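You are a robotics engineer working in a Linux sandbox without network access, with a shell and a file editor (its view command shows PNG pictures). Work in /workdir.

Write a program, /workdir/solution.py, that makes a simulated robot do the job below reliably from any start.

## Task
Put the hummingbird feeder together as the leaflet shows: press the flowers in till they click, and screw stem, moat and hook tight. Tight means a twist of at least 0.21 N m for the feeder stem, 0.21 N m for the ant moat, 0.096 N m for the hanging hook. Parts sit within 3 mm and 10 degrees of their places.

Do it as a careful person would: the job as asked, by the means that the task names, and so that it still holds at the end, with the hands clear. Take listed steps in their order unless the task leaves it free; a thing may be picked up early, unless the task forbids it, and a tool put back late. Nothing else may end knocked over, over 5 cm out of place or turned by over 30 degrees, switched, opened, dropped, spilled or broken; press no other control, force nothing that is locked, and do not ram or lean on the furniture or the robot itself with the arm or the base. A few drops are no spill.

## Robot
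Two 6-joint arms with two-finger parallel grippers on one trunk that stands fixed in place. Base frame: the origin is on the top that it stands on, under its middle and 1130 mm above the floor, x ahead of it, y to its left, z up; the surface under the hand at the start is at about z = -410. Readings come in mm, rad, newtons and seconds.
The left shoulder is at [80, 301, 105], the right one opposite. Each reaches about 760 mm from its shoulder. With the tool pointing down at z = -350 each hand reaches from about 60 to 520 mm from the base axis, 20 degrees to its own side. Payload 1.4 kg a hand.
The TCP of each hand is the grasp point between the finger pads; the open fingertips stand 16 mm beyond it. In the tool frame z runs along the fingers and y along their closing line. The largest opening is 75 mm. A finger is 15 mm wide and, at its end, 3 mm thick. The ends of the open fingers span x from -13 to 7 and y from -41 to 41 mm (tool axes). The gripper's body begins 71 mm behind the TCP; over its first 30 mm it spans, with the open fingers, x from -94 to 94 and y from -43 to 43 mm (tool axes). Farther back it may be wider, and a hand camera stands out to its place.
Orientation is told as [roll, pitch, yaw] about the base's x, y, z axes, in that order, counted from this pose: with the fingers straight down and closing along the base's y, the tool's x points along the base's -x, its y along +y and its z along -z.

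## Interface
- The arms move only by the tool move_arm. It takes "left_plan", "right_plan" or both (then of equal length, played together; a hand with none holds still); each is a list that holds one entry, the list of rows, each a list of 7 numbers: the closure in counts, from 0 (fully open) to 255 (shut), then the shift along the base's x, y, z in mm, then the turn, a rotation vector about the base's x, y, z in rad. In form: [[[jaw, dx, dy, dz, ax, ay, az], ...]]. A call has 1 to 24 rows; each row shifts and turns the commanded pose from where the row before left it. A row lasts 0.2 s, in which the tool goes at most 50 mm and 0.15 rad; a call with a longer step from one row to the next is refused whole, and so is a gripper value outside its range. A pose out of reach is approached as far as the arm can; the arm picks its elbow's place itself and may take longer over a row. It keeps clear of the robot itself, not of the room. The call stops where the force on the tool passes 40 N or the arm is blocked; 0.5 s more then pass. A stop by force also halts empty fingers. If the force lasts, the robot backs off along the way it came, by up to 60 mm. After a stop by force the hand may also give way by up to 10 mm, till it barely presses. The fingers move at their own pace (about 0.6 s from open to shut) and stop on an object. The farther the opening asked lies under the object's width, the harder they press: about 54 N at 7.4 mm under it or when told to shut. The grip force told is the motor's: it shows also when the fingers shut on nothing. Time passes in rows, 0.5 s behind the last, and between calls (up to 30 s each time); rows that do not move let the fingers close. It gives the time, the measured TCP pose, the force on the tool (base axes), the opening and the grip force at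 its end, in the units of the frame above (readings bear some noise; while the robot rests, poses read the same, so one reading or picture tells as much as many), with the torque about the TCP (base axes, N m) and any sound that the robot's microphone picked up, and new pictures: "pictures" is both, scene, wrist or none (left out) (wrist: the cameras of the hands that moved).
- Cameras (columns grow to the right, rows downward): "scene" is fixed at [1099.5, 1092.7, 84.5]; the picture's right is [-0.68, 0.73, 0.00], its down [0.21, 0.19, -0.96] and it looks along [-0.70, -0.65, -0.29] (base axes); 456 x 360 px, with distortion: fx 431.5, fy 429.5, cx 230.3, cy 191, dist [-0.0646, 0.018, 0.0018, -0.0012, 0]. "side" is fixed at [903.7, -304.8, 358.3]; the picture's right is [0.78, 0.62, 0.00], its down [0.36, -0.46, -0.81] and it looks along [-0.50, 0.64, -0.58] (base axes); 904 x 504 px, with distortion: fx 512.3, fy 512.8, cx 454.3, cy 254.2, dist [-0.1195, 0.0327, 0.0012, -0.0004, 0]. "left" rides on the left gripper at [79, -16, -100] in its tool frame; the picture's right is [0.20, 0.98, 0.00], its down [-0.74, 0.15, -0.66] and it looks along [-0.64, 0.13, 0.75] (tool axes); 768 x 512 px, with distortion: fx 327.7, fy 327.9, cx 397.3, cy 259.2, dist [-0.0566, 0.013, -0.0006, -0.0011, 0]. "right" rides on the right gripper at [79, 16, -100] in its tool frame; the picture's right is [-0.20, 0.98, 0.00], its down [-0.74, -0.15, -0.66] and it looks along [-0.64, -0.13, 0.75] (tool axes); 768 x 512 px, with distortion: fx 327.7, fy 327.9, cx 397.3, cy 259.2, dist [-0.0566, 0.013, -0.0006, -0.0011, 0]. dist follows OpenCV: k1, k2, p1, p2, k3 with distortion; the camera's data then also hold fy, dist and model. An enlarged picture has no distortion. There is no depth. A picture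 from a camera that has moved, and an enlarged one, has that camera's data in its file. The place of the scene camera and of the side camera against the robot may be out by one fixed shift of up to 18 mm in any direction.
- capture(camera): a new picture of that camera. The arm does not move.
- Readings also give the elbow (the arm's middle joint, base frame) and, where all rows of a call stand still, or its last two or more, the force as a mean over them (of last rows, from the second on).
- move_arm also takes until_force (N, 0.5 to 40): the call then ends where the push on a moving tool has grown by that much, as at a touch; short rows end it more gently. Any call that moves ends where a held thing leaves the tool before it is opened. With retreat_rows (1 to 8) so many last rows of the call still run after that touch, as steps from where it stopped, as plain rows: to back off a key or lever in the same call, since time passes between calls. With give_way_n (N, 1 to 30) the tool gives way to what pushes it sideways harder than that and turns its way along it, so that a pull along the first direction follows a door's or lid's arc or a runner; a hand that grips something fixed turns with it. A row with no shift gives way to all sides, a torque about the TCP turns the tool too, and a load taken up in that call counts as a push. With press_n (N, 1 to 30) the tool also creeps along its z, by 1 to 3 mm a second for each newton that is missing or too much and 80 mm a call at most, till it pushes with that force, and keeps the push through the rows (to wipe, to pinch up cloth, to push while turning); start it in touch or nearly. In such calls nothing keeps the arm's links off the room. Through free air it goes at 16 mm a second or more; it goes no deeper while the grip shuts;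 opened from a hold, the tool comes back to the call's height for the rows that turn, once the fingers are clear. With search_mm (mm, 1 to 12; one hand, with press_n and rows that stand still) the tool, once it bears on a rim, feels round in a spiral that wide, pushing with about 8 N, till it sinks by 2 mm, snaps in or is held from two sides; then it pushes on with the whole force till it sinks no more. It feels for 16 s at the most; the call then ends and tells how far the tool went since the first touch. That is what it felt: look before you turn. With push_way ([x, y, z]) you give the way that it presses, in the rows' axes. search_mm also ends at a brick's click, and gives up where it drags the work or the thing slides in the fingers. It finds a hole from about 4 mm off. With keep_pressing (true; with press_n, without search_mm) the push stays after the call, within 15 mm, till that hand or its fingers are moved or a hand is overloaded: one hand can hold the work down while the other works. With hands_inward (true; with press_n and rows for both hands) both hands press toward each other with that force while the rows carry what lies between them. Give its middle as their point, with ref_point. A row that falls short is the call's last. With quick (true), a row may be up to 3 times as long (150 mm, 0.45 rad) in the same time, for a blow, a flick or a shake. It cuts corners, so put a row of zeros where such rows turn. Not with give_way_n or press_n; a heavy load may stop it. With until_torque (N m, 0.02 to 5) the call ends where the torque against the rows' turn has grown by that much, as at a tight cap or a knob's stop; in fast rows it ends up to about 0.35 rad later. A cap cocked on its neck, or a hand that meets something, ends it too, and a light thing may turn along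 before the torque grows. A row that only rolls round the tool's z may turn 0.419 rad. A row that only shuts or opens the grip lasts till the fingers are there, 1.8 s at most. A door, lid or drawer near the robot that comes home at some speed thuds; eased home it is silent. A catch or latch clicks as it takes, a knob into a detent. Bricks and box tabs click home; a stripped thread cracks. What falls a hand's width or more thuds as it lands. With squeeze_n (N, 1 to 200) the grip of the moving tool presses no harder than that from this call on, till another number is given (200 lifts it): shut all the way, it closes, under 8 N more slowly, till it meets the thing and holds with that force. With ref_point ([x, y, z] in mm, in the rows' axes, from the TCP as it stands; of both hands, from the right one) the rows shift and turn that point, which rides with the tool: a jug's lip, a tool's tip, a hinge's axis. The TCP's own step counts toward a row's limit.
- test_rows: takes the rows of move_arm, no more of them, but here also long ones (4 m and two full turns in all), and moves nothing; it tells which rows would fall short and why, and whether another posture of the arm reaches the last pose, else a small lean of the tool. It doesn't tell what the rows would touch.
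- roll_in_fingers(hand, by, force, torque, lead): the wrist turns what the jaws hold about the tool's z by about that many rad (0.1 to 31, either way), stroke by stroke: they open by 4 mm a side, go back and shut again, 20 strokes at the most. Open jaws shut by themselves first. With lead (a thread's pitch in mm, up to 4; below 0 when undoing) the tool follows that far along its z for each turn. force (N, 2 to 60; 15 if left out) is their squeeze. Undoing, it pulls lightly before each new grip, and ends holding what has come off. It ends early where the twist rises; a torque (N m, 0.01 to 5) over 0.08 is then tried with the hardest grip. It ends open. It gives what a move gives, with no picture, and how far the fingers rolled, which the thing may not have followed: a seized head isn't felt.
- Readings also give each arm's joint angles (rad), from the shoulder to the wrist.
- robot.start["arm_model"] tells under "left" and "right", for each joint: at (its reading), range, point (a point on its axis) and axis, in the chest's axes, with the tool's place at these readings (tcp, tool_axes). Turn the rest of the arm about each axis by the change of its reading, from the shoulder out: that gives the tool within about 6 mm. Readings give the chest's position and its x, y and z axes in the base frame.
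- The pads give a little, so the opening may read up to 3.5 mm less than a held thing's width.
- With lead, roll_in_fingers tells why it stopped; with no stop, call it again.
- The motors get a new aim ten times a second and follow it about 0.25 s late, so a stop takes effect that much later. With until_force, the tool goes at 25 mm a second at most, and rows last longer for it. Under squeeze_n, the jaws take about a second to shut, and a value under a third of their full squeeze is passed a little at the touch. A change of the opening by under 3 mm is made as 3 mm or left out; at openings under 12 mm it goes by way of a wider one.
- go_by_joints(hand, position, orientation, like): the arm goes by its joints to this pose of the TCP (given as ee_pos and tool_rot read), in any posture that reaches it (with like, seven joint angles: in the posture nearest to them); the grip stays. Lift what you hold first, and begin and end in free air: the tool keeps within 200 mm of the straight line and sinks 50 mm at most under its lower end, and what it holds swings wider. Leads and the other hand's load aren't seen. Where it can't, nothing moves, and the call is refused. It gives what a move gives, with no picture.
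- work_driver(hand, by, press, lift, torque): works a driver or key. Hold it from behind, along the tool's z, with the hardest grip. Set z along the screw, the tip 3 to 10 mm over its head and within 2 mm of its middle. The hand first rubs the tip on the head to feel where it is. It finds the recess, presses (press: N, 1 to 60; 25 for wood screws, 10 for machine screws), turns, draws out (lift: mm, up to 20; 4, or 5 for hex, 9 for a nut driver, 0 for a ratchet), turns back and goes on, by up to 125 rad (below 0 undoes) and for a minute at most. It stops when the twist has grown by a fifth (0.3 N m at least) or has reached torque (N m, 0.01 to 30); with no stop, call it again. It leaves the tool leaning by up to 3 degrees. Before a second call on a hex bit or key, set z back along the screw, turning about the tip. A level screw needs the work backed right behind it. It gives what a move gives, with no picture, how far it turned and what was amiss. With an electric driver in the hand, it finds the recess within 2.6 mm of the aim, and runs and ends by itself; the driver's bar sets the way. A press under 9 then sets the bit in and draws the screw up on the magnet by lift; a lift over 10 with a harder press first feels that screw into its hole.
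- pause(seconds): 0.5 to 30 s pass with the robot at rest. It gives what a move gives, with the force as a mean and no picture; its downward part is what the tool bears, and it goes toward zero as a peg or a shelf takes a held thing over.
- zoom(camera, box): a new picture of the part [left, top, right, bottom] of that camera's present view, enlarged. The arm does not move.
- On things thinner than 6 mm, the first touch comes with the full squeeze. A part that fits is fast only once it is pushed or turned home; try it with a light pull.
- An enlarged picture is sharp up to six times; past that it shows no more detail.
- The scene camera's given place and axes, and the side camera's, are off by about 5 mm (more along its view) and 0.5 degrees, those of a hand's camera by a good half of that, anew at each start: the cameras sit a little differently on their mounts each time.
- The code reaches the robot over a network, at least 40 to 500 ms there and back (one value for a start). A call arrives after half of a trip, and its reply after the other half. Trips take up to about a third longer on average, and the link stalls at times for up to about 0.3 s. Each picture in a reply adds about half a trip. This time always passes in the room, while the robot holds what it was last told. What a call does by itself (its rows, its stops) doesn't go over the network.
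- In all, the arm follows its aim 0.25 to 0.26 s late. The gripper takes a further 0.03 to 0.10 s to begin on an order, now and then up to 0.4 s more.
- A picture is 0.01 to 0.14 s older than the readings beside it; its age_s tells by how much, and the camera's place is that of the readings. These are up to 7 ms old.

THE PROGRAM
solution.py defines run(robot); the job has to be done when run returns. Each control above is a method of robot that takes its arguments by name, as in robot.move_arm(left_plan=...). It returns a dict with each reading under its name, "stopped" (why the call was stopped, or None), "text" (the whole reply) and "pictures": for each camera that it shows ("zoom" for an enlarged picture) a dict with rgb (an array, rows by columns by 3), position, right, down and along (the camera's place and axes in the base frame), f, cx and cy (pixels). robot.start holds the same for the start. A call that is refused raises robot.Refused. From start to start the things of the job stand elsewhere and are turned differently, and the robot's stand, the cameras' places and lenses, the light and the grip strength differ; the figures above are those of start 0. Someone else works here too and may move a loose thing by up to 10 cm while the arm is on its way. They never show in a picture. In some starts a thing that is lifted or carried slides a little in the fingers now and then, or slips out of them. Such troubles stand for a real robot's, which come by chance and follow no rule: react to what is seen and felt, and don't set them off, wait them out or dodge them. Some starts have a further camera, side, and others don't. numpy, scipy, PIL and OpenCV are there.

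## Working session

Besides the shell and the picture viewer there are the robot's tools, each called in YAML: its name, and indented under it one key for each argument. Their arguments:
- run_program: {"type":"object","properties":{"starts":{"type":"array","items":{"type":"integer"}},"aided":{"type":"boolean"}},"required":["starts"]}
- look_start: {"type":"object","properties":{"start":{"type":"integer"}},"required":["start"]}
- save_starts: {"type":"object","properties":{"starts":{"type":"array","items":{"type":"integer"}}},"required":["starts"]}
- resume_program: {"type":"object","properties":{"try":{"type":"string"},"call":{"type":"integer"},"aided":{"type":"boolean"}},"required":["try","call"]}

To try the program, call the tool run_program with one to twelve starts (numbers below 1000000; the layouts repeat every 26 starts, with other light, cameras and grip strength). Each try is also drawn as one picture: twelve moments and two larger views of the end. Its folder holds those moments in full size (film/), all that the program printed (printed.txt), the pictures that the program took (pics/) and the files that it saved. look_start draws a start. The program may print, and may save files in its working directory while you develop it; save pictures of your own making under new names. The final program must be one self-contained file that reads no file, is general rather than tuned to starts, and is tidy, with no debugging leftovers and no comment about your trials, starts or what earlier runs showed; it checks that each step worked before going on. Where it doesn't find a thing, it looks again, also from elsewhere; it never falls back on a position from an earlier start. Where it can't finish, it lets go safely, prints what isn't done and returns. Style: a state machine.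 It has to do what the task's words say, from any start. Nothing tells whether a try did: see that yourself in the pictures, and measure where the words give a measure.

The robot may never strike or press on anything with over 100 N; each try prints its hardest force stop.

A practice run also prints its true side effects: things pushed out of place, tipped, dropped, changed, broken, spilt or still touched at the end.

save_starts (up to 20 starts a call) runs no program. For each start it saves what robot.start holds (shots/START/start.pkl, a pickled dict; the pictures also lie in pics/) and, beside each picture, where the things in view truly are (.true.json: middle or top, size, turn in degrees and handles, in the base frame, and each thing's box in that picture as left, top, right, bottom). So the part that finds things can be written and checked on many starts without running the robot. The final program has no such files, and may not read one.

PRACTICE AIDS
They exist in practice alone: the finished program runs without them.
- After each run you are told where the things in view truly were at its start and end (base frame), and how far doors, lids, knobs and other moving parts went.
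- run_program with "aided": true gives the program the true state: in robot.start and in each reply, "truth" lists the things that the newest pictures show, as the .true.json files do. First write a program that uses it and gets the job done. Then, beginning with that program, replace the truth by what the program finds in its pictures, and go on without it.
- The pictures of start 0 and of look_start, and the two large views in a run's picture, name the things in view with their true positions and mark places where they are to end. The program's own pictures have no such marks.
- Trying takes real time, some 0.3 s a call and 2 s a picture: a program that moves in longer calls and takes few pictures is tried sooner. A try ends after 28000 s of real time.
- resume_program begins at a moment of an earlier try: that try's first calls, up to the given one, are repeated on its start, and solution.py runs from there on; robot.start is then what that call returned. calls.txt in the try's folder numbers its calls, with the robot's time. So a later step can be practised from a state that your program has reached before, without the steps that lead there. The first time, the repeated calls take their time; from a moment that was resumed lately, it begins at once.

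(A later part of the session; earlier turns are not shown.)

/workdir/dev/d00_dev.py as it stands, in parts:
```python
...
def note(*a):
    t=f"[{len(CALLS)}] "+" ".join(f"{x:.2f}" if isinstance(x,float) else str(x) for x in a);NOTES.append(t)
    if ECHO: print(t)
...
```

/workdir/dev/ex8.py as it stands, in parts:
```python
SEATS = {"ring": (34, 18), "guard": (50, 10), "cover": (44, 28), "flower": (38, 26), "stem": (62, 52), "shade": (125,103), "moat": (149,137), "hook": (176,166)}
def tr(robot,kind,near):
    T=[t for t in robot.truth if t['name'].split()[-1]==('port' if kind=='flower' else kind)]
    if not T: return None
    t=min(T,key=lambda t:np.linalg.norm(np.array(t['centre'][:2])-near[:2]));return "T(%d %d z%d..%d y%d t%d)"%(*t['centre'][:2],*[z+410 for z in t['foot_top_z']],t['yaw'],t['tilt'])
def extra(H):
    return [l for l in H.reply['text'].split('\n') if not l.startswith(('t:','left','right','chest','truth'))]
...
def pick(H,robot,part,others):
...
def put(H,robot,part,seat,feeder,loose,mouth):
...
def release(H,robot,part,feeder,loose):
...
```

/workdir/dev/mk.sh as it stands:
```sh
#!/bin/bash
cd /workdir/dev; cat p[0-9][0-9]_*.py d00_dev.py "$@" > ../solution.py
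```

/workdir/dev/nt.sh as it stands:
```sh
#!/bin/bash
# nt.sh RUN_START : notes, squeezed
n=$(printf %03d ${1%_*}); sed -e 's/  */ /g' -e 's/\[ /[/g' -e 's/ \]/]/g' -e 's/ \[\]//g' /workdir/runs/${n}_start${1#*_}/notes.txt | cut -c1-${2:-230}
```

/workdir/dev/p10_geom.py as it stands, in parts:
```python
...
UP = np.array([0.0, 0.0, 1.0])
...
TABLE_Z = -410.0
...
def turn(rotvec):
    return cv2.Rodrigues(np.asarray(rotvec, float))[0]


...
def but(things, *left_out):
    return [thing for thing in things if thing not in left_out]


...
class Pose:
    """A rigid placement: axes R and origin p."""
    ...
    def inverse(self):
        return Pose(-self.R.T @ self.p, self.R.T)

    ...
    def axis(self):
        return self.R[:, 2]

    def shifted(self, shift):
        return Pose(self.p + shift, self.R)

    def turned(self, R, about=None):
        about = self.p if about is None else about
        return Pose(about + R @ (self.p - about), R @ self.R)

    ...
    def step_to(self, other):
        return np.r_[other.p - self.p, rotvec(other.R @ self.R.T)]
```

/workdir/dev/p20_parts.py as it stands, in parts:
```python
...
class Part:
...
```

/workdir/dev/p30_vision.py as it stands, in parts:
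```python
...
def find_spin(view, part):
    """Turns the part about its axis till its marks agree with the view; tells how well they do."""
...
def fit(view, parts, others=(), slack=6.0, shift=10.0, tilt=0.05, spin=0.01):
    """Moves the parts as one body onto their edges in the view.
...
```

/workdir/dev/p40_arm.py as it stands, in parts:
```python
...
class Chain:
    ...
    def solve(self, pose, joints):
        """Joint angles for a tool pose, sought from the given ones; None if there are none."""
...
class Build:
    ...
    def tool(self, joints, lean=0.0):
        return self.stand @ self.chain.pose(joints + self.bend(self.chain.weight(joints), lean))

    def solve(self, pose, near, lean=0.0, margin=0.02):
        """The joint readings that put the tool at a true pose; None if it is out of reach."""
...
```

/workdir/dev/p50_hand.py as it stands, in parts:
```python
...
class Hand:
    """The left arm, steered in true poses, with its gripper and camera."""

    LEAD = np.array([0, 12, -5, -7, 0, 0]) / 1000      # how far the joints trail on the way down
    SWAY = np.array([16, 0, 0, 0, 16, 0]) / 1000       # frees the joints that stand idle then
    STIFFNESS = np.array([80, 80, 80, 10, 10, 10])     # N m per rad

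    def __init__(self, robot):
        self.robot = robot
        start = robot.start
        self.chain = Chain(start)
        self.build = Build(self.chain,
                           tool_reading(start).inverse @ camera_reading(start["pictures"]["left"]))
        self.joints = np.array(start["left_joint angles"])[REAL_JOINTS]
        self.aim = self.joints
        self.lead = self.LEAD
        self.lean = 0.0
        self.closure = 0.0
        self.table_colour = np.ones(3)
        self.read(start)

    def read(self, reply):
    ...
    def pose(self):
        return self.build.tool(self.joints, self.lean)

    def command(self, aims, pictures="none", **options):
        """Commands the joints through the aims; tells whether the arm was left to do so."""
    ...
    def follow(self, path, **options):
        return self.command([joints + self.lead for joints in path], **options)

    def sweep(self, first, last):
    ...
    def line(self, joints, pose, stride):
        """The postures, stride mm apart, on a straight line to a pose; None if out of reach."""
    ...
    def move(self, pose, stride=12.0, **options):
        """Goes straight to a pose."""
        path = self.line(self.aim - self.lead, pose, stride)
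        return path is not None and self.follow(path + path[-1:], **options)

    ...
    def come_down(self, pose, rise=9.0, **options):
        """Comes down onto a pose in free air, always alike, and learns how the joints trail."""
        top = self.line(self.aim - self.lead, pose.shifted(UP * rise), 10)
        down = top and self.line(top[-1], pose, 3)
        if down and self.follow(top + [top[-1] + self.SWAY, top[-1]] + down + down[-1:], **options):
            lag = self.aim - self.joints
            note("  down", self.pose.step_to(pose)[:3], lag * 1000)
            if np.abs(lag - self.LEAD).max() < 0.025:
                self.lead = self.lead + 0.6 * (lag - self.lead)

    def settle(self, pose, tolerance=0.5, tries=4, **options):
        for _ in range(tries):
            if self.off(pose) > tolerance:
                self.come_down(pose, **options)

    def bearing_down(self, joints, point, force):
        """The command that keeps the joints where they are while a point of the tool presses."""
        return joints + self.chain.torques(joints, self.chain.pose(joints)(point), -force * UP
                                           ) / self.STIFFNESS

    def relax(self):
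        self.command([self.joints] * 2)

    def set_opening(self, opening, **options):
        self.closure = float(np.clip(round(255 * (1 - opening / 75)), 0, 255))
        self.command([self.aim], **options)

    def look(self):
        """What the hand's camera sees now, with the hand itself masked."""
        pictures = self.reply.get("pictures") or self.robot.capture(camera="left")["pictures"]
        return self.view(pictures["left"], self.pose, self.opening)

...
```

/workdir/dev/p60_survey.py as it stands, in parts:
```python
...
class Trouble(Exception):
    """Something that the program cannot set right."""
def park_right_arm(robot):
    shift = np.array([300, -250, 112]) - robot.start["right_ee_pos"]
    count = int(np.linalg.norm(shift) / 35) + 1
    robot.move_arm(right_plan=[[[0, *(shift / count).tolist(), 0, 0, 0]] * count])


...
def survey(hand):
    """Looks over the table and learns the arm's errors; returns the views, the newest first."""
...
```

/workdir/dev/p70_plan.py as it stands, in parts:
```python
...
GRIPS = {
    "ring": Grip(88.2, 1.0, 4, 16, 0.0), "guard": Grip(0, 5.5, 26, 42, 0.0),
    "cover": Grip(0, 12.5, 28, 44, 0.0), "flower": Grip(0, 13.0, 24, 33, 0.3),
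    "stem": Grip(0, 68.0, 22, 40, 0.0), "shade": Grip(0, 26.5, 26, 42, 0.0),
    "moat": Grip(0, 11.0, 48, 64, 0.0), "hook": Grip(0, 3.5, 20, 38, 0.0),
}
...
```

```bash
cd /workdir/dev; cat ex8.py; cat rp.py; cat pics.py; cat replay.py
```

```text
SEATS = {"ring": (34, 18), "guard": (50, 10), "cover": (44, 28), "flower": (38, 26), "stem": (62, 52), "shade": (125,103), "moat": (149,137), "hook": (176,166)}
def tr(robot,kind,near):
    T=[t for t in robot.truth if t['name'].split()[-1]==('port' if kind=='flower' else kind)]
    if not T: return None
    t=min(T,key=lambda t:np.linalg.norm(np.array(t['centre'][:2])-near[:2]));return "T(%d %d z%d..%d y%d t%d)"%(*t['centre'][:2],*[z+410 for z in t['foot_top_z']],t['yaw'],t['tilt'])
def extra(H):
    return [l for l in H.reply['text'].split('\n') if not l.startswith(('t:','left','right','chest','truth'))]
def zoom(H,point,half):
    v=View(H.robot.start['pictures']['left'],H.pose@H.build.mount,H.table_colour)
    c=v.project(point);h=min(250,max(43,half*v.scale(point)));c=np.clip(c,[1.5*h,h],[768-1.5*h,512-h])
    pic=H.robot.zoom(camera='left',box=[int(x) for x in (c[0]-1.5*h,c[1]-h,c[0]+1.5*h,c[1]+h)])['pictures']['zoom']
    return H.view(pic,H.pose,H.opening)
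def go(H,room,pose,**k):
    path=room.route(pose.shifted(UP*9));assert path,'no route'
    ok=H.follow(path);H.come_down(pose,**k);note('go',len(path),ok,H.reply['stopped'],H.pose.step_to(pose)[:3])
def pick(H,robot,part,others):
    grip=GRIPS[part.kind];H.set_opening(grip.opening)
    room=Room(H,others+[part],grip.opening)
    for rise in (80,25):
        g=best_posture(H,Room(H,[p for p in others if part.kind!='flower' or p.kind!='holder'],grip.opening),grasp_choices(H,part)) if rise==80 or moved or part.kind in MARKS else g.shifted(part.pose.p-before)
        go(H,room,g.shifted(UP*rise),pictures='wrist');v=H.look();before=part.pose.p
        f=measure(v,[part],others,8);moved=not f.good
        if moved: f=measure(v,[part],others,110)
        if part.kind=='hook': v=zoom(H,part.middle,40)
        sp=find_spin(v,part) if part.kind in MARKS else 0
        note('look',part.kind,rise,f.share,part.pose.p,part.pose.p-before,sp,np.degrees(rotvec(part.pose.R)),tr(robot,part.kind,part.pose.p))
        part.pose=part.pose.turned(turn_onto(part.pose.axis,UP))
    g=g.shifted(part.pose.p-before)
    if part.kind=='cover': part.show_ports()
    H.settle(g.shifted(UP*12),1.0);H.move(g,4)
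    note('at grasp',H.pose.step_to(g)[:3],H.force,'tilt',np.degrees(np.arcsin(-g.R[2,0])))
    H.set_opening(0);note('closed',H.opening,H.reply['left_grasp_force'],H.pose.step_to(g)[:3],H.force,tr(robot,part.kind,part.pose.p))
    seat0=H.pose.inverse@part.pose
    H.move(H.pose.shifted(UP*40),8,pictures='wrist');part.pose=H.pose@seat0
    f=fit(H.look(),[part],others,5,4,0.05,0.1 if part.kind in('flower','cover') else 0.01);seat=H.pose.inverse@part.pose
    note('held',f.share,H.opening,seat0.p,seat0.step_to(seat)[:3],np.degrees(seat0.step_to(seat)[3:]),tr(robot,part.kind,part.pose.p))
    if part.kind!='ring':
        f=fit(zoom(H,part.middle,part.size),[part],others,1.5,3,0.03,0.1 if part.kind in('flower','cover') else 0.01);seat=H.pose.inverse@part.pose
        note('heldz',f.share,seat0.step_to(seat)[:3],np.degrees(seat0.step_to(seat)[3:]))
    return seat
def put(H,robot,part,seat,feeder,loose,mouth):
    entry,home=SEATS[part.kind];top=max(p.pose.p[2]+p.height for p in feeder)-TABLE_Z
    place=lambda h:Pose(mouth()+UP*(h-entry))
    t=best_posture(H,Room(H,loose+[p for p in feeder if p.kind!='cover' or part.kind!='flower'],GRIPS[part.kind].width+8),place_choices(H,seat,place(home)))
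    R=(t@seat).R
    tool=lambda h:Pose(place(h).p,R)@seat.inverse
    high=entry+20 if part.kind=='flower' else top+25
    go(H,Room(H,loose+feeder,H.opening,Part(part.kind,seat)),tool(high),pictures='wrist')
    def see(h):
        part.pose=H.pose@seat;v=H.look();b=feeder[0].pose
        f=fit(v,feeder,loose+[part],4,np.array([2,2,1]),0.004,0.05 if len(feeder)>3 else 0.001);d=b.step_to(feeder[0].pose)
        q=copy.copy(part);f2=fit(v,[q],loose+feeder,2,1,0.02,0.1 if part.kind=='flower' else 0.01)
        note('see',h,f.share,d[:3],np.degrees(d[3:]),'held',f2.share,q.pose.p-part.pose.p,'rel',part.pose.p-mouth(),np.degrees(part.pose.axis[:2]),tr(robot,part.kind,part.pose.p),tr(robot,'dish',b.p))
    see(high);H.come_down(tool(entry+4),pictures='wrist');see(entry+4)
    for attempt in range(5):
        H.settle(tool(entry+3))
        H.move(tool(entry-4),2);rel=(H.pose@seat).p-mouth();note('enter',rel,np.degrees((H.pose@seat).axis[:2]),H.force,extra(H),tr(robot,part.kind,part.pose.p))
        if part.kind in('flower','stem','moat','hook'): see(0);zoom(H,part.pose.p,25)
        if rel[2]<-2 or part.kind in ('stem','moat','hook'): break
        H.relax();H.come_down(tool(entry+3))
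    if part.kind not in ('stem','moat','hook'):
        for h in [*np.arange(entry-12,home,-12),home-2]:
            H.move(tool(h),3);note('down',h,(H.pose@seat).p-place(0).p,H.force,extra(H),tr(robot,part.kind,part.pose.p))
            if (H.pose@seat).p[2]-place(h).p[2]>3.5: break
    part.pose=H.pose@seat
    return seat
def release(H,robot,part,feeder,loose):
    H.relax();H.set_opening(GRIPS[part.kind].opening);H.move(H.pose.shifted(UP*60),10,pictures='wrist');v=H.look()
    if len(feeder)<4:
        for p in feeder+[part]:
            f=fit(v,[p],loose+but(feeder+[part],p),3,np.array([2,2,1]),0.005,0.05 if p.kind=='cover' else 0.001);note('  sep',p.kind,f.share,p.pose.p-[*feeder[0].pose.p[:2],TABLE_Z],tr(robot,p.kind,p.pose.p))
    else:
        f=fit(v,feeder,loose+[part],4,np.array([2,2,1]),0.004,0.05)
        f=fit(v,[part],loose+feeder,4,3,0.03,0.1 if part.kind=='flower' else 0.01)
    sp=find_spin(v,part) if part.kind in MARKS else 0
    note('placed',f.share,part.pose.p-feeder[0].pose.p,np.degrees(rotvec(part.pose.R)),sp,tr(robot,part.kind,part.pose.p),tr(robot,'dish',part.pose.p))
    feeder.append(part)
def screw(H,robot,part,seat,feeder,loose,strokes=8):
    for stroke in range(strokes):
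        part.pose=H.pose@seat;c=part.pose.p;start=H.pose;q=H.joints;done=False
        span=q[5]+1.9 if SGN<0 else 1.9-q[5];a=0
        while a<span-0.05 and not done:
            aims=[]
            for k in range(8):
                a=min(a+0.08,span);q2=H.build.solve(start.turned(turn(-UP*a),c).shifted(-UP*a/6.28),q,0,0.02)
                if q2 is None: a=span;break
                q=q2;aims.append(H.bearing_down(q,seat.p,10))
            if not aims: break
            done=not H.command(aims,until_torque=0.15)
            note('screw',stroke,a,(H.pose@seat).p-feeder[0].pose.p,np.degrees((H.pose@seat).axis[:2]),H.force,H.reply['left_ft_torque'],(H.aim-H.joints)[5]*1000,extra(H),tr(robot,part.kind,c),tr(robot,'dish',c))
        part.pose=H.pose@seat
        if done: return seat
        H.relax();H.set_opening(GRIPS[part.kind].opening);start=H.pose;c=part.pose.p;q=H.joints;path=[]
        for a in np.arange(0.14,3.8,0.14):
            q2=H.build.solve(start.turned(turn(UP*a),c),q,0,0.15)
            if q2 is None: break
            q=q2;path.append(q);g=start.turned(turn(UP*a),c)
        H.follow(path);H.come_down(g,pictures='wrist');v=H.look();note('regrip',H.pose.step_to(g)[:3],tr(robot,part.kind,c),tr(robot,'dish',c))
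        H.set_opening(0);seat=H.pose.inverse@part.pose
    return seat
@spied
def run(robot):
    global SGN
    park_right_arm(robot);H=Hand(robot)
    views,parts=survey(H);q=H.joints;SGN=np.sign(H.build.solve(H.pose.turned(turn(-UP*0.1)),q)[5]-q[5]);note('SGN',SGN)
    TT=robot.start['truth'];off=[p for p in parts if p.kind=='dish'][0].pose.p[:2]-TT[0]['centre'][:2]
    fl=[Part('flower',Pose([*(t['centre'][:2]+off),TABLE_Z+5])) for t in TT if t['name']=='flower port']
    hook=[Part('hook',Pose([*(t['centre'][:2]+off),TABLE_Z])) for t in TT if t['name']=='hanging hook'][0]
    P={p.kind:p for p in parts}
    for k in ('ring','cover'):
        v=max(views,key=lambda v:find_spin(v,Part(k,P[k].pose)));find_spin(v,P[k])
    feeder=[P['dish']];loose=but(parts,P['dish'])+fl+[hook]+[Part('holder',p.pose.shifted(-5*UP)) for p in fl]
    for kind in ('ring','guard','cover'):
        part=P[kind];loose.remove(part);seat=pick(H,robot,part,loose+feeder)
        put(H,robot,part,seat,feeder,loose,lambda:feeder[0].pose.p+UP*SEATS[kind][0]);release(H,robot,part,feeder,loose)
    for k in range(2):
        part=fl[k];loose.remove(part);seat=pick(H,robot,part,loose+feeder)
        seat=put(H,robot,part,seat,feeder,loose,lambda:P['cover'].pose(PORTS[2*k]))
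        q=H.joints
        for F in (4,8,12,16,20,25,30):
            H.command([H.bearing_down(q,seat.p,F)+H.lead]*2)
            note('press',F,(H.pose@seat).p-P['cover'].pose(PORTS[2*k]),np.degrees((H.pose@seat).axis[:2]),H.force,tr(robot,'flower',part.pose.p),extra(H))
            if 'click' in H.reply['text']: break
        part.pose=H.pose@seat;release(H,robot,part,feeder,loose)
    part=P['stem'];loose.remove(part);seat=pick(H,robot,part,loose+feeder)
    put(H,robot,part,seat,feeder,loose,lambda:feeder[0].pose.p+UP*62);seat=screw(H,robot,part,seat,feeder,loose);release(H,robot,part,feeder,loose)
from replay import *
def program(echo=True):
    G={};exec(''.join(open(f).read() for f in sorted(glob.glob('/workdir/dev/p[0-9][0-9]_*.py'))+['/workdir/dev/d00_dev.py']),G);G['ECHO']=echo;return G
globals().update({k:v for k,v in program().items() if not k.startswith('__')})
def truth_parts(T):
    P=[]
    for t in T:
        k=t['name'].split()[-1];k='flower' if k=='port' else k
        if k in SHAPES and k!='holder': P.append(Part(k,Pose([*t['centre'][:2],t['foot_top_z'][0]],turn([0,0,np.radians(t['yaw'])]))))
    return P
def draw(view,rgb,parts,others=(),sc=1,reach=4):
    im=cv2.resize(rgb,None,fx=sc,fy=sc,interpolation=cv2.INTER_CUBIC)
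    for p in parts:
        e=Edges(view,[p],[q for q in [*parts,*others] if q is not p],1.5)
        if len(e.points)<2: continue
        e.search(reach);m=e.misfit(e.points)
        for uv,f,d in zip(view.project(e.points),e.found,m):
            cv2.circle(im,tuple(((uv+0.5)*sc*16-8).astype(int)),14,(0,255,0) if f and abs(d)<1.5 else (0,0,255),-1,cv2.LINE_AA,4)
    return im
def recorded(run):
    """hand (calibrated), parts, and for each call (1-based): (tool pose, view or None, rgb, truth, reply)"""
    import os
    r=Rep(run);park_right_arm(r);H=Hand(r);f=rundir(run)+'/cal.pkl'
    if os.path.exists(f):
        e,H.table_colour,P=pickle.load(open(f,'rb'));H.build=Build(H.chain,H.build.read_mount,e);parts=[Part(k,Pose(p)) for k,p in P]
    else:
        views,parts=survey(H)[:2];pickle.dump((H.build.errors,H.table_colour,[(p.kind,p.pose.p) for p in parts]),open(f,'wb'))
    H.joints=np.array(r.start['left_joint angles'])[REAL_JOINTS];C={};T=None
    for i,(n,k,rep) in enumerate(r.calls):
        if 'left_joint angles' in rep and n!='zoom' and n!='capture': H.read(rep)
        T=rep.get('truth') or T
        C[i+1]=(H.pose,H.opening,rep,T)
    def get(i):
        tool,op,rep,T=C[i];pic=list(fat(rep)['pictures'].values())[0];return H.view(pic,tool,op),pic['rgb'],tool
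    return H,{p.kind:p for p in parts},C,get
def outline(view,rgb,parts,others=(),sc=1,box=None):
    """all visible contours"""
    im=cv2.resize(rgb,None,fx=sc,fy=sc,interpolation=cv2.INTER_CUBIC);eye=view.pose.p
    for p in parts:
        pts=p.contours(eye,3/view.scale(p.middle)/sc*2)[0];t=first_hit([*parts,*others],eye,unit(pts-eye))[0];pts=pts[t>np.linalg.norm(pts-eye,axis=1)-0.8]
        for uv in view.project(pts): cv2.circle(im,tuple(((uv+0.5)*sc*16-8).astype(int)),10,(0,255,255),-1,cv2.LINE_AA,4)
    return im if box is None else im[box[1]*sc:box[3]*sc,box[0]*sc:box[2]*sc]
"""python pics.py RUN cols width call[:x0,y0,x1,y1] ... : sheet of the pictures of these calls (1-based); without calls lists them"""
from replay import *
r=Rep(sys.argv[1])
if len(sys.argv)<3: print([(i+1,list(c[2]['pictures'])[0][0]) for i,c in enumerate(r.calls) if c[2].get('pictures')]);sys.exit()
ims=[];L=[]
for a in sys.argv[4:]:
    n,*b=a.split(':');im=list(fat(r.calls[int(n)-1][2])['pictures'].values())[0]['rgb']
    if b: x0,y0,x1,y1=map(int,b[0].split(','));im=im[y0:y1,x0:x1]
    ims.append(im);L.append(n)
sheet(ims,'s1',int(sys.argv[2]),int(sys.argv[3]),L)
"""python replay.py RUN : runs ../solution.py against the recorded replies"""
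from tl import *
import sys
def fat(r):
    r=dict(r)
    if r.get('pictures'): r['pictures']={k:dict(v,rgb=cv2.imdecode(np.frombuffer(v['rgb'],np.uint8),1)[:,:,::-1].copy()) for k,v in r['pictures'].items()}
    return r
class End(BaseException): pass
class Rep:
    replay=1
    class Refused(Exception): pass
    def __init__(s,n,stop=None):
        st,s.calls=pickle.load(open(rundir(n)+'/calls.pkl','rb'));s.start=fat(st);s.i=0;s.stop=stop
    def __getattr__(s,name):
        def call(**k):
            if s.i>=len(s.calls) or s.i==s.stop: raise End('end')
            n,kk,r=s.calls[s.i];s.i+=1
            if n!=name or kk.get('pictures')!=k.get('pictures'): raise End(f'diverged at {s.i}: {n} vs {name}')
            return fat(r)
        return call
if __name__=='__main__':
    G={};exec(open(sys.argv[2] if len(sys.argv)>2 else '/workdir/solution.py').read(),G);G['ECHO']=True
    try: G['run'](Rep(sys.argv[1]))
    except End as e: print(e)
```

```bash
cd /workdir/dev; python - <<'E'
s=open('p50_hand.py').read()
s=s.replace('''    LEAD = np.array([0, 12, -5, -7, 0, 0]) / 1000      # how far the joints trail on the way down''','''    LEAD = np.array([-2.5, 11, -6, -7, -5, -1]) / 1000     # how far the joints trail going down''')
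s=s.replace('''        self.aim = self.joints
        self.lead''','''        self.aim = self.goal = self.joints
        self.lead''')
s=s.replace('''                self.aim = self.joints
                return False''','''                self.aim = self.goal = self.joints
                return False''')
s=s.replace('''        return self.command([joints + self.lead for joints in path], **options)
''','''        """Takes the joints through some postures, leading them by as much as they trail."""
        aims, lead = [], self.aim - self.goal
        for joints in path:
            climb = self.chain.pose(joints).p[2] - self.chain.pose(self.goal).p[2]
            if abs(climb) > 0.3:
                lead = self.lead if climb < 0 else self.lead * [0, -1.3, -1.3, -0.7, 0, 0]
            aims.append(joints + lead)
            self.goal = joints
        return self.command(aims, **options)
''')
s=s.replace("self.line(self.aim - self.lead, pose, stride)","self.line(self.goal, pose, stride)")
s=s.replace('''        top = self.line(self.aim - self.lead, pose.shifted(UP * rise), 10)
        down = top and self.line(top[-1], pose, 3)
        if down and self.follow(top + [top[-1] + self.SWAY, top[-1]] + down + down[-1:], **options):''','''        top = self.line(self.goal, pose.shifted(UP * rise), 10)
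        down = top and self.line(top[-1], pose, 3.1)
        if down and self.follow(top + [top[-1] + self.SWAY, top[-1]] + down + down[-1:] * 3,
                                **options):''')
s=s.replace("self.lead + 0.6 * (lag","self.lead + 0.4 * (lag")
s=s.replace('''        self.command([self.joints] * 2)
''','''        self.goal = self.joints
        self.command([self.joints] * 2)
''')
open('p50_hand.py','w').write(s)
e=open('ex8.py').read()
i=e.index('def screw(');j=e.index('@spied')
head=e[:i].replace('"flower": (38, 26)','"flower": (38, 29)').replace("H.settle(tool(entry+3))","H.settle(tool(entry+1.5),0.6)").replace("[part],others,5,4,0.05","[part],others,12 if part.kind=='ring' else 5,8 if part.kind=='ring' else 4,0.05")
open('exh.py','w').write(head)
open('ex10.py','w').write('''
def state(H,robot,part,seat,feeder):
    return [(H.pose@seat).p-feeder[0].pose.p,np.degrees((H.pose@seat).axis[:2]).round(1),H.force,H.reply['left_ft_torque'][2],'lag',round((H.aim-H.joints)[5]*1000),'q6',round(H.joints[5],2),extra(H),tr(robot,part.kind,feeder[0].pose.p),tr(robot,'dish',feeder[0].pose.p)]
def screw(H,robot,part,seat,feeder,loose,strokes=12):
    for stroke in range(strokes):
        part.pose=H.pose@seat;c=part.pose.p;start=H.pose;q=H.joints;done=False
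        span=q[5]+1.9;a=0
        while a<span-0.05 and not done:
            aims=[]
            for k in range(16):
                if a>=span: break
                a=min(a+0.1,span);q2=H.build.solve(start.turned(turn(-UP*a),c).shifted(-UP*a/6.28),q,0,0.02)
                if q2 is None: a=span;break
                q=q2;aims.append(H.bearing_down(q,seat.p,10))
            if not aims: break
            done=not H.command(aims,until_torque=0.15)
            note('screw',stroke,a,*state(H,robot,part,seat,feeder))
        part.pose=H.pose@seat
        if done: return seat
        H.relax();H.set_opening(GRIPS[part.kind].opening);start=H.pose;c=part.pose.p;q=H.joints;path=[]
        for a in np.arange(0.14,3.8 if part.kind!='hook' else 3.2,0.14):
            q2=H.build.solve(start.turned(turn(UP*a),c),q,0,0.15)
            if q2 is None: break
            q=q2;path.append(q);g=start.turned(turn(UP*a),c)
        H.follow(path);H.come_down(g,pictures='wrist');v=H.look()
        f=fit(v,feeder+[part],loose,4,np.array([2,2,1]),0.004,0.001);b=part.pose.p;f2=fit(v,[part],loose+feeder,3,np.array([2,2,2]),0.02,0.001)
        note('regrip',H.pose.step_to(g)[:3],f.share,b-c,f2.share,part.pose.p-feeder[0].pose.p,tr(robot,part.kind,c),tr(robot,'dish',c))
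        if f2.share<0.4: raise Trouble('lost')
        H.set_opening(0);seat=H.pose.inverse@part.pose
    return seat
def tighten(H,robot,part,seat,feeder,upto):
    part.pose=H.pose@seat;c=part.pose.p;start=H.pose;q=H.joints
    for a in np.arange(0,0.4,0.015):
        q=H.build.solve(start.turned(turn(-UP*a),c),q,0,0.02)
        if q is None: break
        H.command([H.bearing_down(q,seat.p,18)]*2);note('tighten',a,*state(H,robot,part,seat,feeder))
        if (H.joints-H.aim)[5]*10>upto: break
@spied
def run(robot):
    park_right_arm(robot);H=Hand(robot)
    views,parts=survey(H)
    TT=robot.start['truth'];off=[p for p in parts if p.kind=='dish'][0].pose.p[:2]-TT[0]['centre'][:2]
    fl=[Part('flower',Pose([*(t['centre'][:2]+off),TABLE_Z+5])) for t in TT if t['name']=='flower port']
    hook=[Part('hook',Pose([*(t['centre'][:2]+off),TABLE_Z])) for t in TT if t['name']=='hanging hook'][0]
    P={p.kind:p for p in parts}
    for k in ('ring','cover'):
        v=max(views,key=lambda v:find_spin(v,Part(k,P[k].pose)));find_spin(v,P[k])
    feeder=[P['dish']];loose=but(parts,P['dish'])+fl+[hook]+[Part('holder',p.pose.shifted(-5*UP)) for p in fl]
    for kind in ('ring','guard','cover'):
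        part=P[kind];loose.remove(part);seat=pick(H,robot,part,loose+feeder)
        put(H,robot,part,seat,feeder,loose,lambda:feeder[0].pose.p+UP*SEATS[kind][0]);release(H,robot,part,feeder,loose)
    part=P['stem'];loose.remove(part);seat=pick(H,robot,part,loose+feeder)
    put(H,robot,part,seat,feeder,loose,lambda:feeder[0].pose.p+UP*62);seat=screw(H,robot,part,seat,feeder,loose,20);tighten(H,robot,part,seat,feeder,0.45);release(H,robot,part,feeder,loose)
''')
E
./mk.sh exh.py ex10.py
```

```text
(no output)
```

run_program:
  starts: [0]
  aided: true

```text
start 0: the program ran to its end; ended at 337 s after 156 calls; force stops 0; side effects: feeder stem is still touched; picture: runs/017_start0/film.png
truly, at the start (base frame, mm): nectar dish middle [343.0, 367.0, -379.0], turned 89.0 degrees; perch ring middle [258.0, 118.0, -404.0], turned 116.0 degrees; insect guard middle [495.0, 176.0, -402.0], turned 92.0 degrees; feeder cover middle [308.0, 529.0, -398.0], turned 86.0 degrees; sun shade middle [368.0, 720.0, -393.0], turned 60.0 degrees; flower port middle [476.0, 516.0, -394.0], turned 97.0 degrees; flower port middle [471.0, 552.0, -394.0], turned 97.0 degrees; flower port middle [466.0, 587.0, -394.0], turned 97.0 degrees; flower port middle [436.0, 511.0, -394.0], turned 97.0 degrees; flower port middle [431.0, 546.0, -394.0], turned 97.0 degrees; flower port middle [427.0, 582.0, -394.0], turned 97.0 degrees; feeder stem middle [470.0, 305.0, -361.0], turned 86.0 degrees; ant moat middle [458.0, 17.0, -390.0], turned 87.0 degrees; hanging hook middle [521.0, 389.0, -381.0], turned 82.0 degrees
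truly, at the end (base frame, mm): nectar dish middle [334.0, 377.0, -379.0], turned 94.0 degrees; perch ring middle [333.0, 378.0, -386.0], turned -156.0 degrees; insect guard middle [333.0, 377.0, -392.0], turned 125.0 degrees; feeder cover middle [334.0, 377.0, -370.0], turned 62.0 degrees; sun shade middle [368.0, 720.0, -393.0], turned 60.0 degrees; flower port middle [476.0, 516.0, -394.0], turned 97.0 degrees; flower port middle [471.0, 552.0, -394.0], turned 97.0 degrees; flower port middle [466.0, 587.0, -394.0], turned 97.0 degrees; flower port middle [436.0, 511.0, -394.0], turned 97.0 degrees; flower port middle [431.0, 546.0, -394.0], turned 97.0 degrees; flower port middle [427.0, 582.0, -394.0], turned 97.0 degrees; feeder stem middle [334.0, 377.0, -308.0], turned -61.0 degrees; ant moat middle [458.0, 17.0, -390.0], turned 87.0 degrees; hanging hook middle [521.0, 389.0, -381.0], turned 82.0 degrees; leaflet middle [101.0, 489.0, -277.0], turned 87.0 degrees; flower holder middle [451.0, 549.0, -403.0], turned 97.0 degrees
[156] Traceback (most recent call last):
  File "solution.py", line 1102, in run
    try: fn(spy)
         ~~^^^^^
  File "solution.py", line 1236, in run
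    put(H,robot,part,seat,feeder,loose,lambda:feeder[0].pose.p+UP*62);seat=screw(H,robot,part,seat,feeder,loose,20);tighten(H,robot,part,seat,feeder,0.45);release(H,robot,part,feeder,loose)
                                                                           ~~~~~^^^^^^^^^^^^^^^^^^^^^^^^^^^^^^^^^^^
  File "solution.py", line 1211, in screw
    if f2.share<0.4: raise Trouble('lost')
                     ^^^^^^^^^^^^^^^^^^^^^
<run_path>.Trouble: lost
```

```bash
cd /workdir/dev; ./nt.sh 17_0 260 | grep -v -e '  down' -e '] down \[' | head -90; python pics.py 17_0
```

```text
[46] survey [1, 2, 4, 4, 4, 6, 2, 3, 4, 4, 6, 5, 6, 5, 2] 12 4.28
[46] survey [1, 2, 4, 4, 4, 6, 2, 3, 4, 5, 6, 5, 6, 5, 2] 12 4.20
[50] go 32 True None [1.54 0.63 -0.3]
[50] look ring 80 0.82 [259.07 114.14 -408.98] [-0.32 -0.7 1.02] 0.83 [-0.43 0.76 -4.05] T(258 118 z0..11 y116 t0)
[52] go 7 True None [-1.86 1.86 0.09]
[52] look ring 25 0.83 [258.99 114.4 -408.67] [-0.08 0.25 0.31] 0.72 [-0.05 0.26 -3.7] T(258 118 z0..11 y116 t0)
[55] at grasp [-0.62 0.24 -0.09] [-1.1 0.8 1.1] tilt -0.00
[56] closed 3.50 53.70 [-1.06 0.97 0.5] [-1.1 0.1 2.3] T(265 110 z0..13 y122 t0)
[57] held 0.95 3.50 [2.36 -88.74 17.46] [-9.73 1.04 -0.48] [0.69 -0.58 -0.] T(262 112 z39..52 y122 t0)
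[59] go 19 True None [1.75 0.29 0.09]
[59] see 87.00 0.94 [0.58 0.59 -0.6] [-0.17 -0.09 -0.] held 0.92 [-0.08 0.14 -0.32] rel [-2.68 -1. 53.52] [0.17 0.06] T(340 365 z87..100 y-161 t1) T(343 367 z0..62 y89 t0)
[60] see 38 0.94 [-0.02 -0.25 -0.51] [-0.1 -0. -0.] held 0.92 [-0.1 0.12 -0.46] rel [-1.23 0.25 4.65] [0.19 -0.07] T(341 367 z37..51 y-161 t1) T(343 367 z0..62 y89 t0)
[62] enter [0.14 0.75 -3.94] [-0.02 -0.17] [-0.5 -0.7 0.8] T(343 368 z28..43 y-161 t1)
[63] down 22 [0.09 0.63 21.39] [-0.2 -0.2 0.2] T(343 367 z19..34 y-161 t1)
[64] down 16 [0.05 -0.03 16.94] [-2.5 -0.3 3.4] T(342 367 z18..29 y-161 t0)
[67] sep dish 0.86 [0. 0. -0.64] T(343 367 z0..62 y89 t0)
[67] sep ring 0.87 [-0.39 0.1 16.88] T(343 367 z18..29 y-161 t0)
[67] placed 0.87 [-0.39 0.1 17.51] [0.05 0.28 79.] 0.75 T(343 367 z18..29 y-161 t0) T(343 367 z0..62 y89 t0)
[70] go 20 True None [-1.31 1.67 -0.02]
[70] look guard 80 0.97 [495.91 172.12 -409.6] [-1.9 -1.44 0.4] 0 [-0.12 0.16 -0.] T(495 176 z0..16 y92 t0)
[72] go 7 True None [-1.16 0.19 -1.33]
[72] look guard 25 0.96 [496.31 172.56 -408.98] [0.39 0.44 0.62] 0 [-0.17 0.39 -0.] T(495 176 z0..16 y92 t0)
[76] at grasp [-0.43 0.56 -0.4] [-0.2 -0.1 0.7] tilt 10.00
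[77] closed 24.20 53.90 [-0.41 0.7 -0.29] [-3.1 1. 2.2] T(495 176 z0..16 y92 t0)
[78] held 0.98 24.20 [2.77 0.53 23.1] [0.37 -0.46 -0.91] [0.45 0.93 -0.08] T(491 177 z37..55 y92 t1)
[79] heldz 0.90 [0.03 -0.34 -0.95] [0.45 1.14 -0.08]
[81] go 17 True None [3.04 1.49 0.52]
[81] see 86.36 0.91 [0. 1.01 -0.53] [-0.1 -0.04 0.] held 0.98 [-0.53 -0.38 -0.24] rel [-3.21 -2.66 36.35] [0.43 0.41] T(339 364 z85..103 y120 t1) T(343 367 z0..62 y89 t0)
[82] see 54 0.83 [-0.46 -0.57 0.31] [-0.04 0.01 -0.] held 0.90 [-0.38 -0.32 -0.58] rel [-2.25 -0.54 3.53] [0.48 0.03] T(340 366 z52..70 y120 t1) T(343 367 z0..62 y89 t0)
[84] enter [-0.22 0.3 -4.15] [0.09 -0.06] [-0.4 0.1 -0.2] T(342 366 z44..63 y120 t1)
[85] down 38 [-0.92 0.02 38.48] [0.1 -0.2 0.5] T(341 366 z37..56 y120 t1)
[86] down 26 [-0.34 0.18 25.86] [0.3 -1.6 1.8] T(342 367 z24..43 y120 t2)
[87] down 14 [-0.54 -0.11 14.69] [-0.2 -0.7 1.1] T(342 367 z13..32 y120 t1)
[88] down 8 [-0.85 -0.16 10.35] [-0.7 -0.8 4.6] T(342 366 z9..27 y120 t1)
[91] sep dish 0.82 [0. 0. -0.8] T(342 367 z0..62 y89 t0)
[91] sep ring 0.88 [0.18 0.91 16.7] T(342 367 z18..29 y-161 t0)
[91] sep guard 0.63 [-0.54 0.16 9.35] T(342 367 z10..26 y120 t0)
[91] placed 0.63 [-0.54 0.16 10.14] [-0.03 0.42 29.05] 0 T(342 367 z10..26 y120 t0) T(342 367 z0..62 y89 t0)
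[94] go 11 True None [0.11 -0.18 -1.45]
[94] look cover 80 0.97 [308.68 528.34 -410.58] [0.13 0.43 -0.58] 0.89 [-0.14 0.05 26.95] T(308 529 z0..24 y86 t0)
[96] go 7 True None [-2.17 -0.91 0.17]
[96] look cover 25 0.96 [308.41 528.01 -410.49] [-0.27 -0.33 0.09] 0.89 [-0.12 0.03 26.55] T(308 529 z0..24 y86 t0)
[98] at grasp [-0.05 0.71 -0.34] [-0.7 -2.1 1.8] tilt -0.00
[99] closed 26.20 54.20 [-0.48 0.56 -0.24] [-0.3 -0.7 1.1] T(309 529 z0..24 y86 t0)
[100] held 0.96 26.20 [0.98 0.8 29.74] [-0.28 -0.75 -0.03] [-0.06 -0.28 0.03] T(307 527 z39..63 y86 t0)
[101] heldz 0.94 [-0.16 -0.65 -0.12] [-0.03 -0.49 -0.04]
[103] go 12 True None [-0.77 0.09 -0.23]
[103] see 86.20 0.96 [-0.07 0.5 -0.12] [0.01 0.03 -0.] held 0.97 [0.08 -0.04 -0.15] rel [0.8 -0.56 42.56] [0.08 -0.06] T(343 365 z84..110 y57 t1) T(342 367 z0..62 y89 t0)
[104] see 48 0.92 [-0.11 0.2 0.09] [0.01 -0. -0.] held 0.94 [0.05 -0.09 -0.12] rel [-1.41 -0.94 3.1] [0.02 0.14] T(341 365 z45..71 y57 t1) T(342 367 z0..62 y89 t0)
[108] enter [-0.42 -0.3 -3.77] [0. 0.01] [-1.2 0.3 0.3] T(342 366 z38..64 y57 t1)
[109] down 32 [-0.88 -0.04 31.74] [-0.5 -1.1 0.6] T(341 366 z29..55 y57 t1)
[110] down 26 [0.5 0.2 29.79] [-2.3 -0.4 4.4] T(343 366 z28..53 y57 t1)
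[113] sep dish 0.67 [0. 0. -0.34] T(342 366 z0..62 y89 t0)
[113] sep ring 0.94 [-0.71 0.58 16.48] T(342 367 z18..29 y-161 t0)
[113] sep guard 0.00 [-1.44 0.57 9.32] T(342 366 z10..26 y120 t0)
[113] sep cover 0.97 [-0.36 -0.12 28.61] T(342 366 z28..52 y57 t0)
[113] placed 0.97 [-0.36 -0.12 28.94] [-0.12 0.14 -3.08] 1.00 T(342 366 z28..52 y57 t0) T(342 366 z0..62 y89 t0)
[116] go 11 True None [1.02 1.6 -2.33]
[116] look stem 80 0.86 [473.1 303.03 -410.83] [2.19 -0.2 -0.83] 0 [-0.13 -0.84 -0.] T(470 305 z0..97 y86 t0)
[118] go 7 True None [-1.63 0.54 -1.17]
[118] look stem 25 0.91 [470.87 302.78 -409.36] [-2.23 -0.25 1.47] 0 [-0.33 0.02 0.] T(470 305 z0..97 y86 t0)
[121] at grasp [-0.44 -0.04 0.5] [-1.5 -0.5 2.1] tilt -0.00
[122] closed 20.50 54.20 [-1.74 0.23 0.35] [-1.9 0.2 0.5] T(471 305 z0..97 y86 t1)
[123] held 0.96 20.50 [3.18 0.43 84.63] [-0.73 -0.01 -0.24] [-0.17 -0.27 0.] T(469 305 z38..135 y86 t1)
[124] heldz 0.91 [-0.33 0.02 -1.03] [-0.21 -0.41 0.]
[126] go 11 True None [0.72 -0.01 0.51]
[126] see 86.66 0.94 [0.85 0.83 -0.52] [-0.02 0.07 0.17] held 0.88 [-0.24 -0.49 -0.6] rel [-1.91 -0.5 24.68] [0.23 -0.22] T(342 365 z85..183 y98 t1) T(342 366 z0..62 y89 t0)
[127] see 66 0.94 [-0.34 0.01 0.21] [-0.02 0.03 -0.03] held 0.92 [-0.34 -0.31 -0.26] rel [-0.22 -0.26 3.13] [-0.02 -0.1] T(343 366 z64..161 y98 t0) T(342 366 z0..62 y89 t0)
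[129] enter [-0.45 0.18 -4.46] [0.12 -0.06] [-0.8 -1.1 0.4] T(343 366 z56..154 y98 t1)
[130] see 0 0.93 [-0.09 -0.24 -0.] [-0.01 0.03 -0.06] held 0.91 [-0.76 -0.3 -0.5] rel [-0.36 0.42 -4.46] [0.12 -0.06] T(343 366 z56..154 y98 t1) T(342 366 z0..62 y89 t0)
[132] screw 0 1.60 [-1.29 -0.26 55.27] [0.3 0.6] [0.7 0.7 8.8] 0.03 lag -14 q6 -1.40 T(343 367 z55..152 y8 t0) T(343 367 z0..62 y88 t0)
[133] screw 0 1.92 [-1.66 -0.38 55.22] [0.3 0.4] [0.7 0.9 7.8] 0.03 lag -10 q6 -1.73 T(342 367 z55..152 y-11 t0) T(342 367 z0..62 y88 t0)
[138] regrip [0.22 -0.11 0.68] 0.90 [0.01 1.85 -0.72] 0.89 [-0.35 -0.25 55.05] T(342 367 z55..152 y-11 t0) T(342 367 z0..62 y88 t0)
[140] screw 1 1.60 [-0.32 -1.77 54.54] [-0.1 0.4] [0. -0.7 6.6] 0.06 lag -21 q6 0.27 T(342 367 z54..151 y-101 t0) T(342 367 z0..62 y88 t0)
[141] screw 1 3.20 [-3.19 -3.24 54.07] [0.6 0.7] [0.2 -1.3 13.6] 0.02 lag -17 q6 -1.15 T(342 367 z54..151 y167 t0) T(342 367 z0..62 y88 t0)
[142] screw 1 3.64 [-3.88 -2.66 53.88] [0.8 0.5] [-0.8 -0.9 14.1] 0.03 lag -19 q6 -1.58 T(342 367 z54..151 y142 t0) T(342 367 z0..62 y88 t0)
[147] regrip [-0.49 -0.14 0.54] 0.84 [-1.29 0.67 0.13] 0.88 [-0.38 -0.34 54.18] T(341 367 z54..151 y142 t0) T(341 367 z0..62 y88 t0)
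[149] screw 2 1.60 [-2.01 -4.26 53.88] [0.4 0.5] [-0.1 -1.4 9.1] 0.06 lag -19 q6 0.26 T(338 366 z54..151 y51 t0) T(338 366 z0..62 y89 t0)
[150] screw 2 3.20 [-10.13 -5.37 53.58] [1.7 0.9] [-0.3 -2. 12.8] 0.04 lag -19 q6 -1.16 T(337 367 z54..151 y-40 t0) T(337 367 z0..62 y88 t0)
[151] screw 2 3.68 [-11.64 -3.87 53.4] [1.7 0.7] [-0.3 -0.6 12.9] 0.04 lag -16 q6 -1.63 T(337 367 z53..150 y-68 t0) T(337 367 z0..62 y88 t0)
[156] regrip [-2.72 -0.13 -1.57] 0.71 [-8.4 9.87 -0.13] 0.12 [-11.23 -3.87 52.58] T(334 377 z54..151 y-61 t0) T(334 377 z0..62 y94 t0)
[156] Traceback (most recent call last):
 File "solution.py", line 1102, in run
 try: fn(spy)
 ~~^^^^^
 File "solution.py", line 1236, in run
 put(H,robot,part,seat,feeder,loose,lambda:feeder[0].pose.p+UP*62);seat=screw(H,robot,part,seat,feeder,loose,20);tighten(H,robot,part,seat,feeder,0.45);release(H,robot,part,feeder,loose)
 ~~~~~^^^^^^^^^^^^^^^^^^^^^^^^^^^^^^^^^^^
 File "solution.py", line 1211, in screw
 if f2.share<0.4: raise Trouble('lost')
[(3, 'l'), (5, 'z'), (7, 'z'), (9, 'z'), (11, 'l'), (13, 'l'), (16, 'l'), (18, 'l'), (20, 'l'), (22, 'l'), (24, 'l'), (26, 'l'), (28, 'l'), (30, 'l'), (32, 'z'), (34, 'z'), (36, 'z'), (38, 'l'), (40, 'l'), (42, 'l'), (44, 'l'), (46, 'l'), (50, 'l'), (52, 'l'), (57, 'l'), (59, 'l'), (60, 'l'), (67, 'l'), (70, 'l'), (72, 'l'), (78, 'l'), (79, 'z'), (81, 'l'), (82, 'l'), (91, 'l'), (94, 'l'), (96, 'l'), (100, 'l'), (101, 'z'), (103, 'l'), (104, 'l'), (113, 'l'), (116, 'l'), (118, 'l'), (123, 'l'), (124, 'z'), (126, 'l'), (127, 'l'), (130, 'l'), (131, 'z'), (138, 'l'), (147, 'l'), (156, 'l')]
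```

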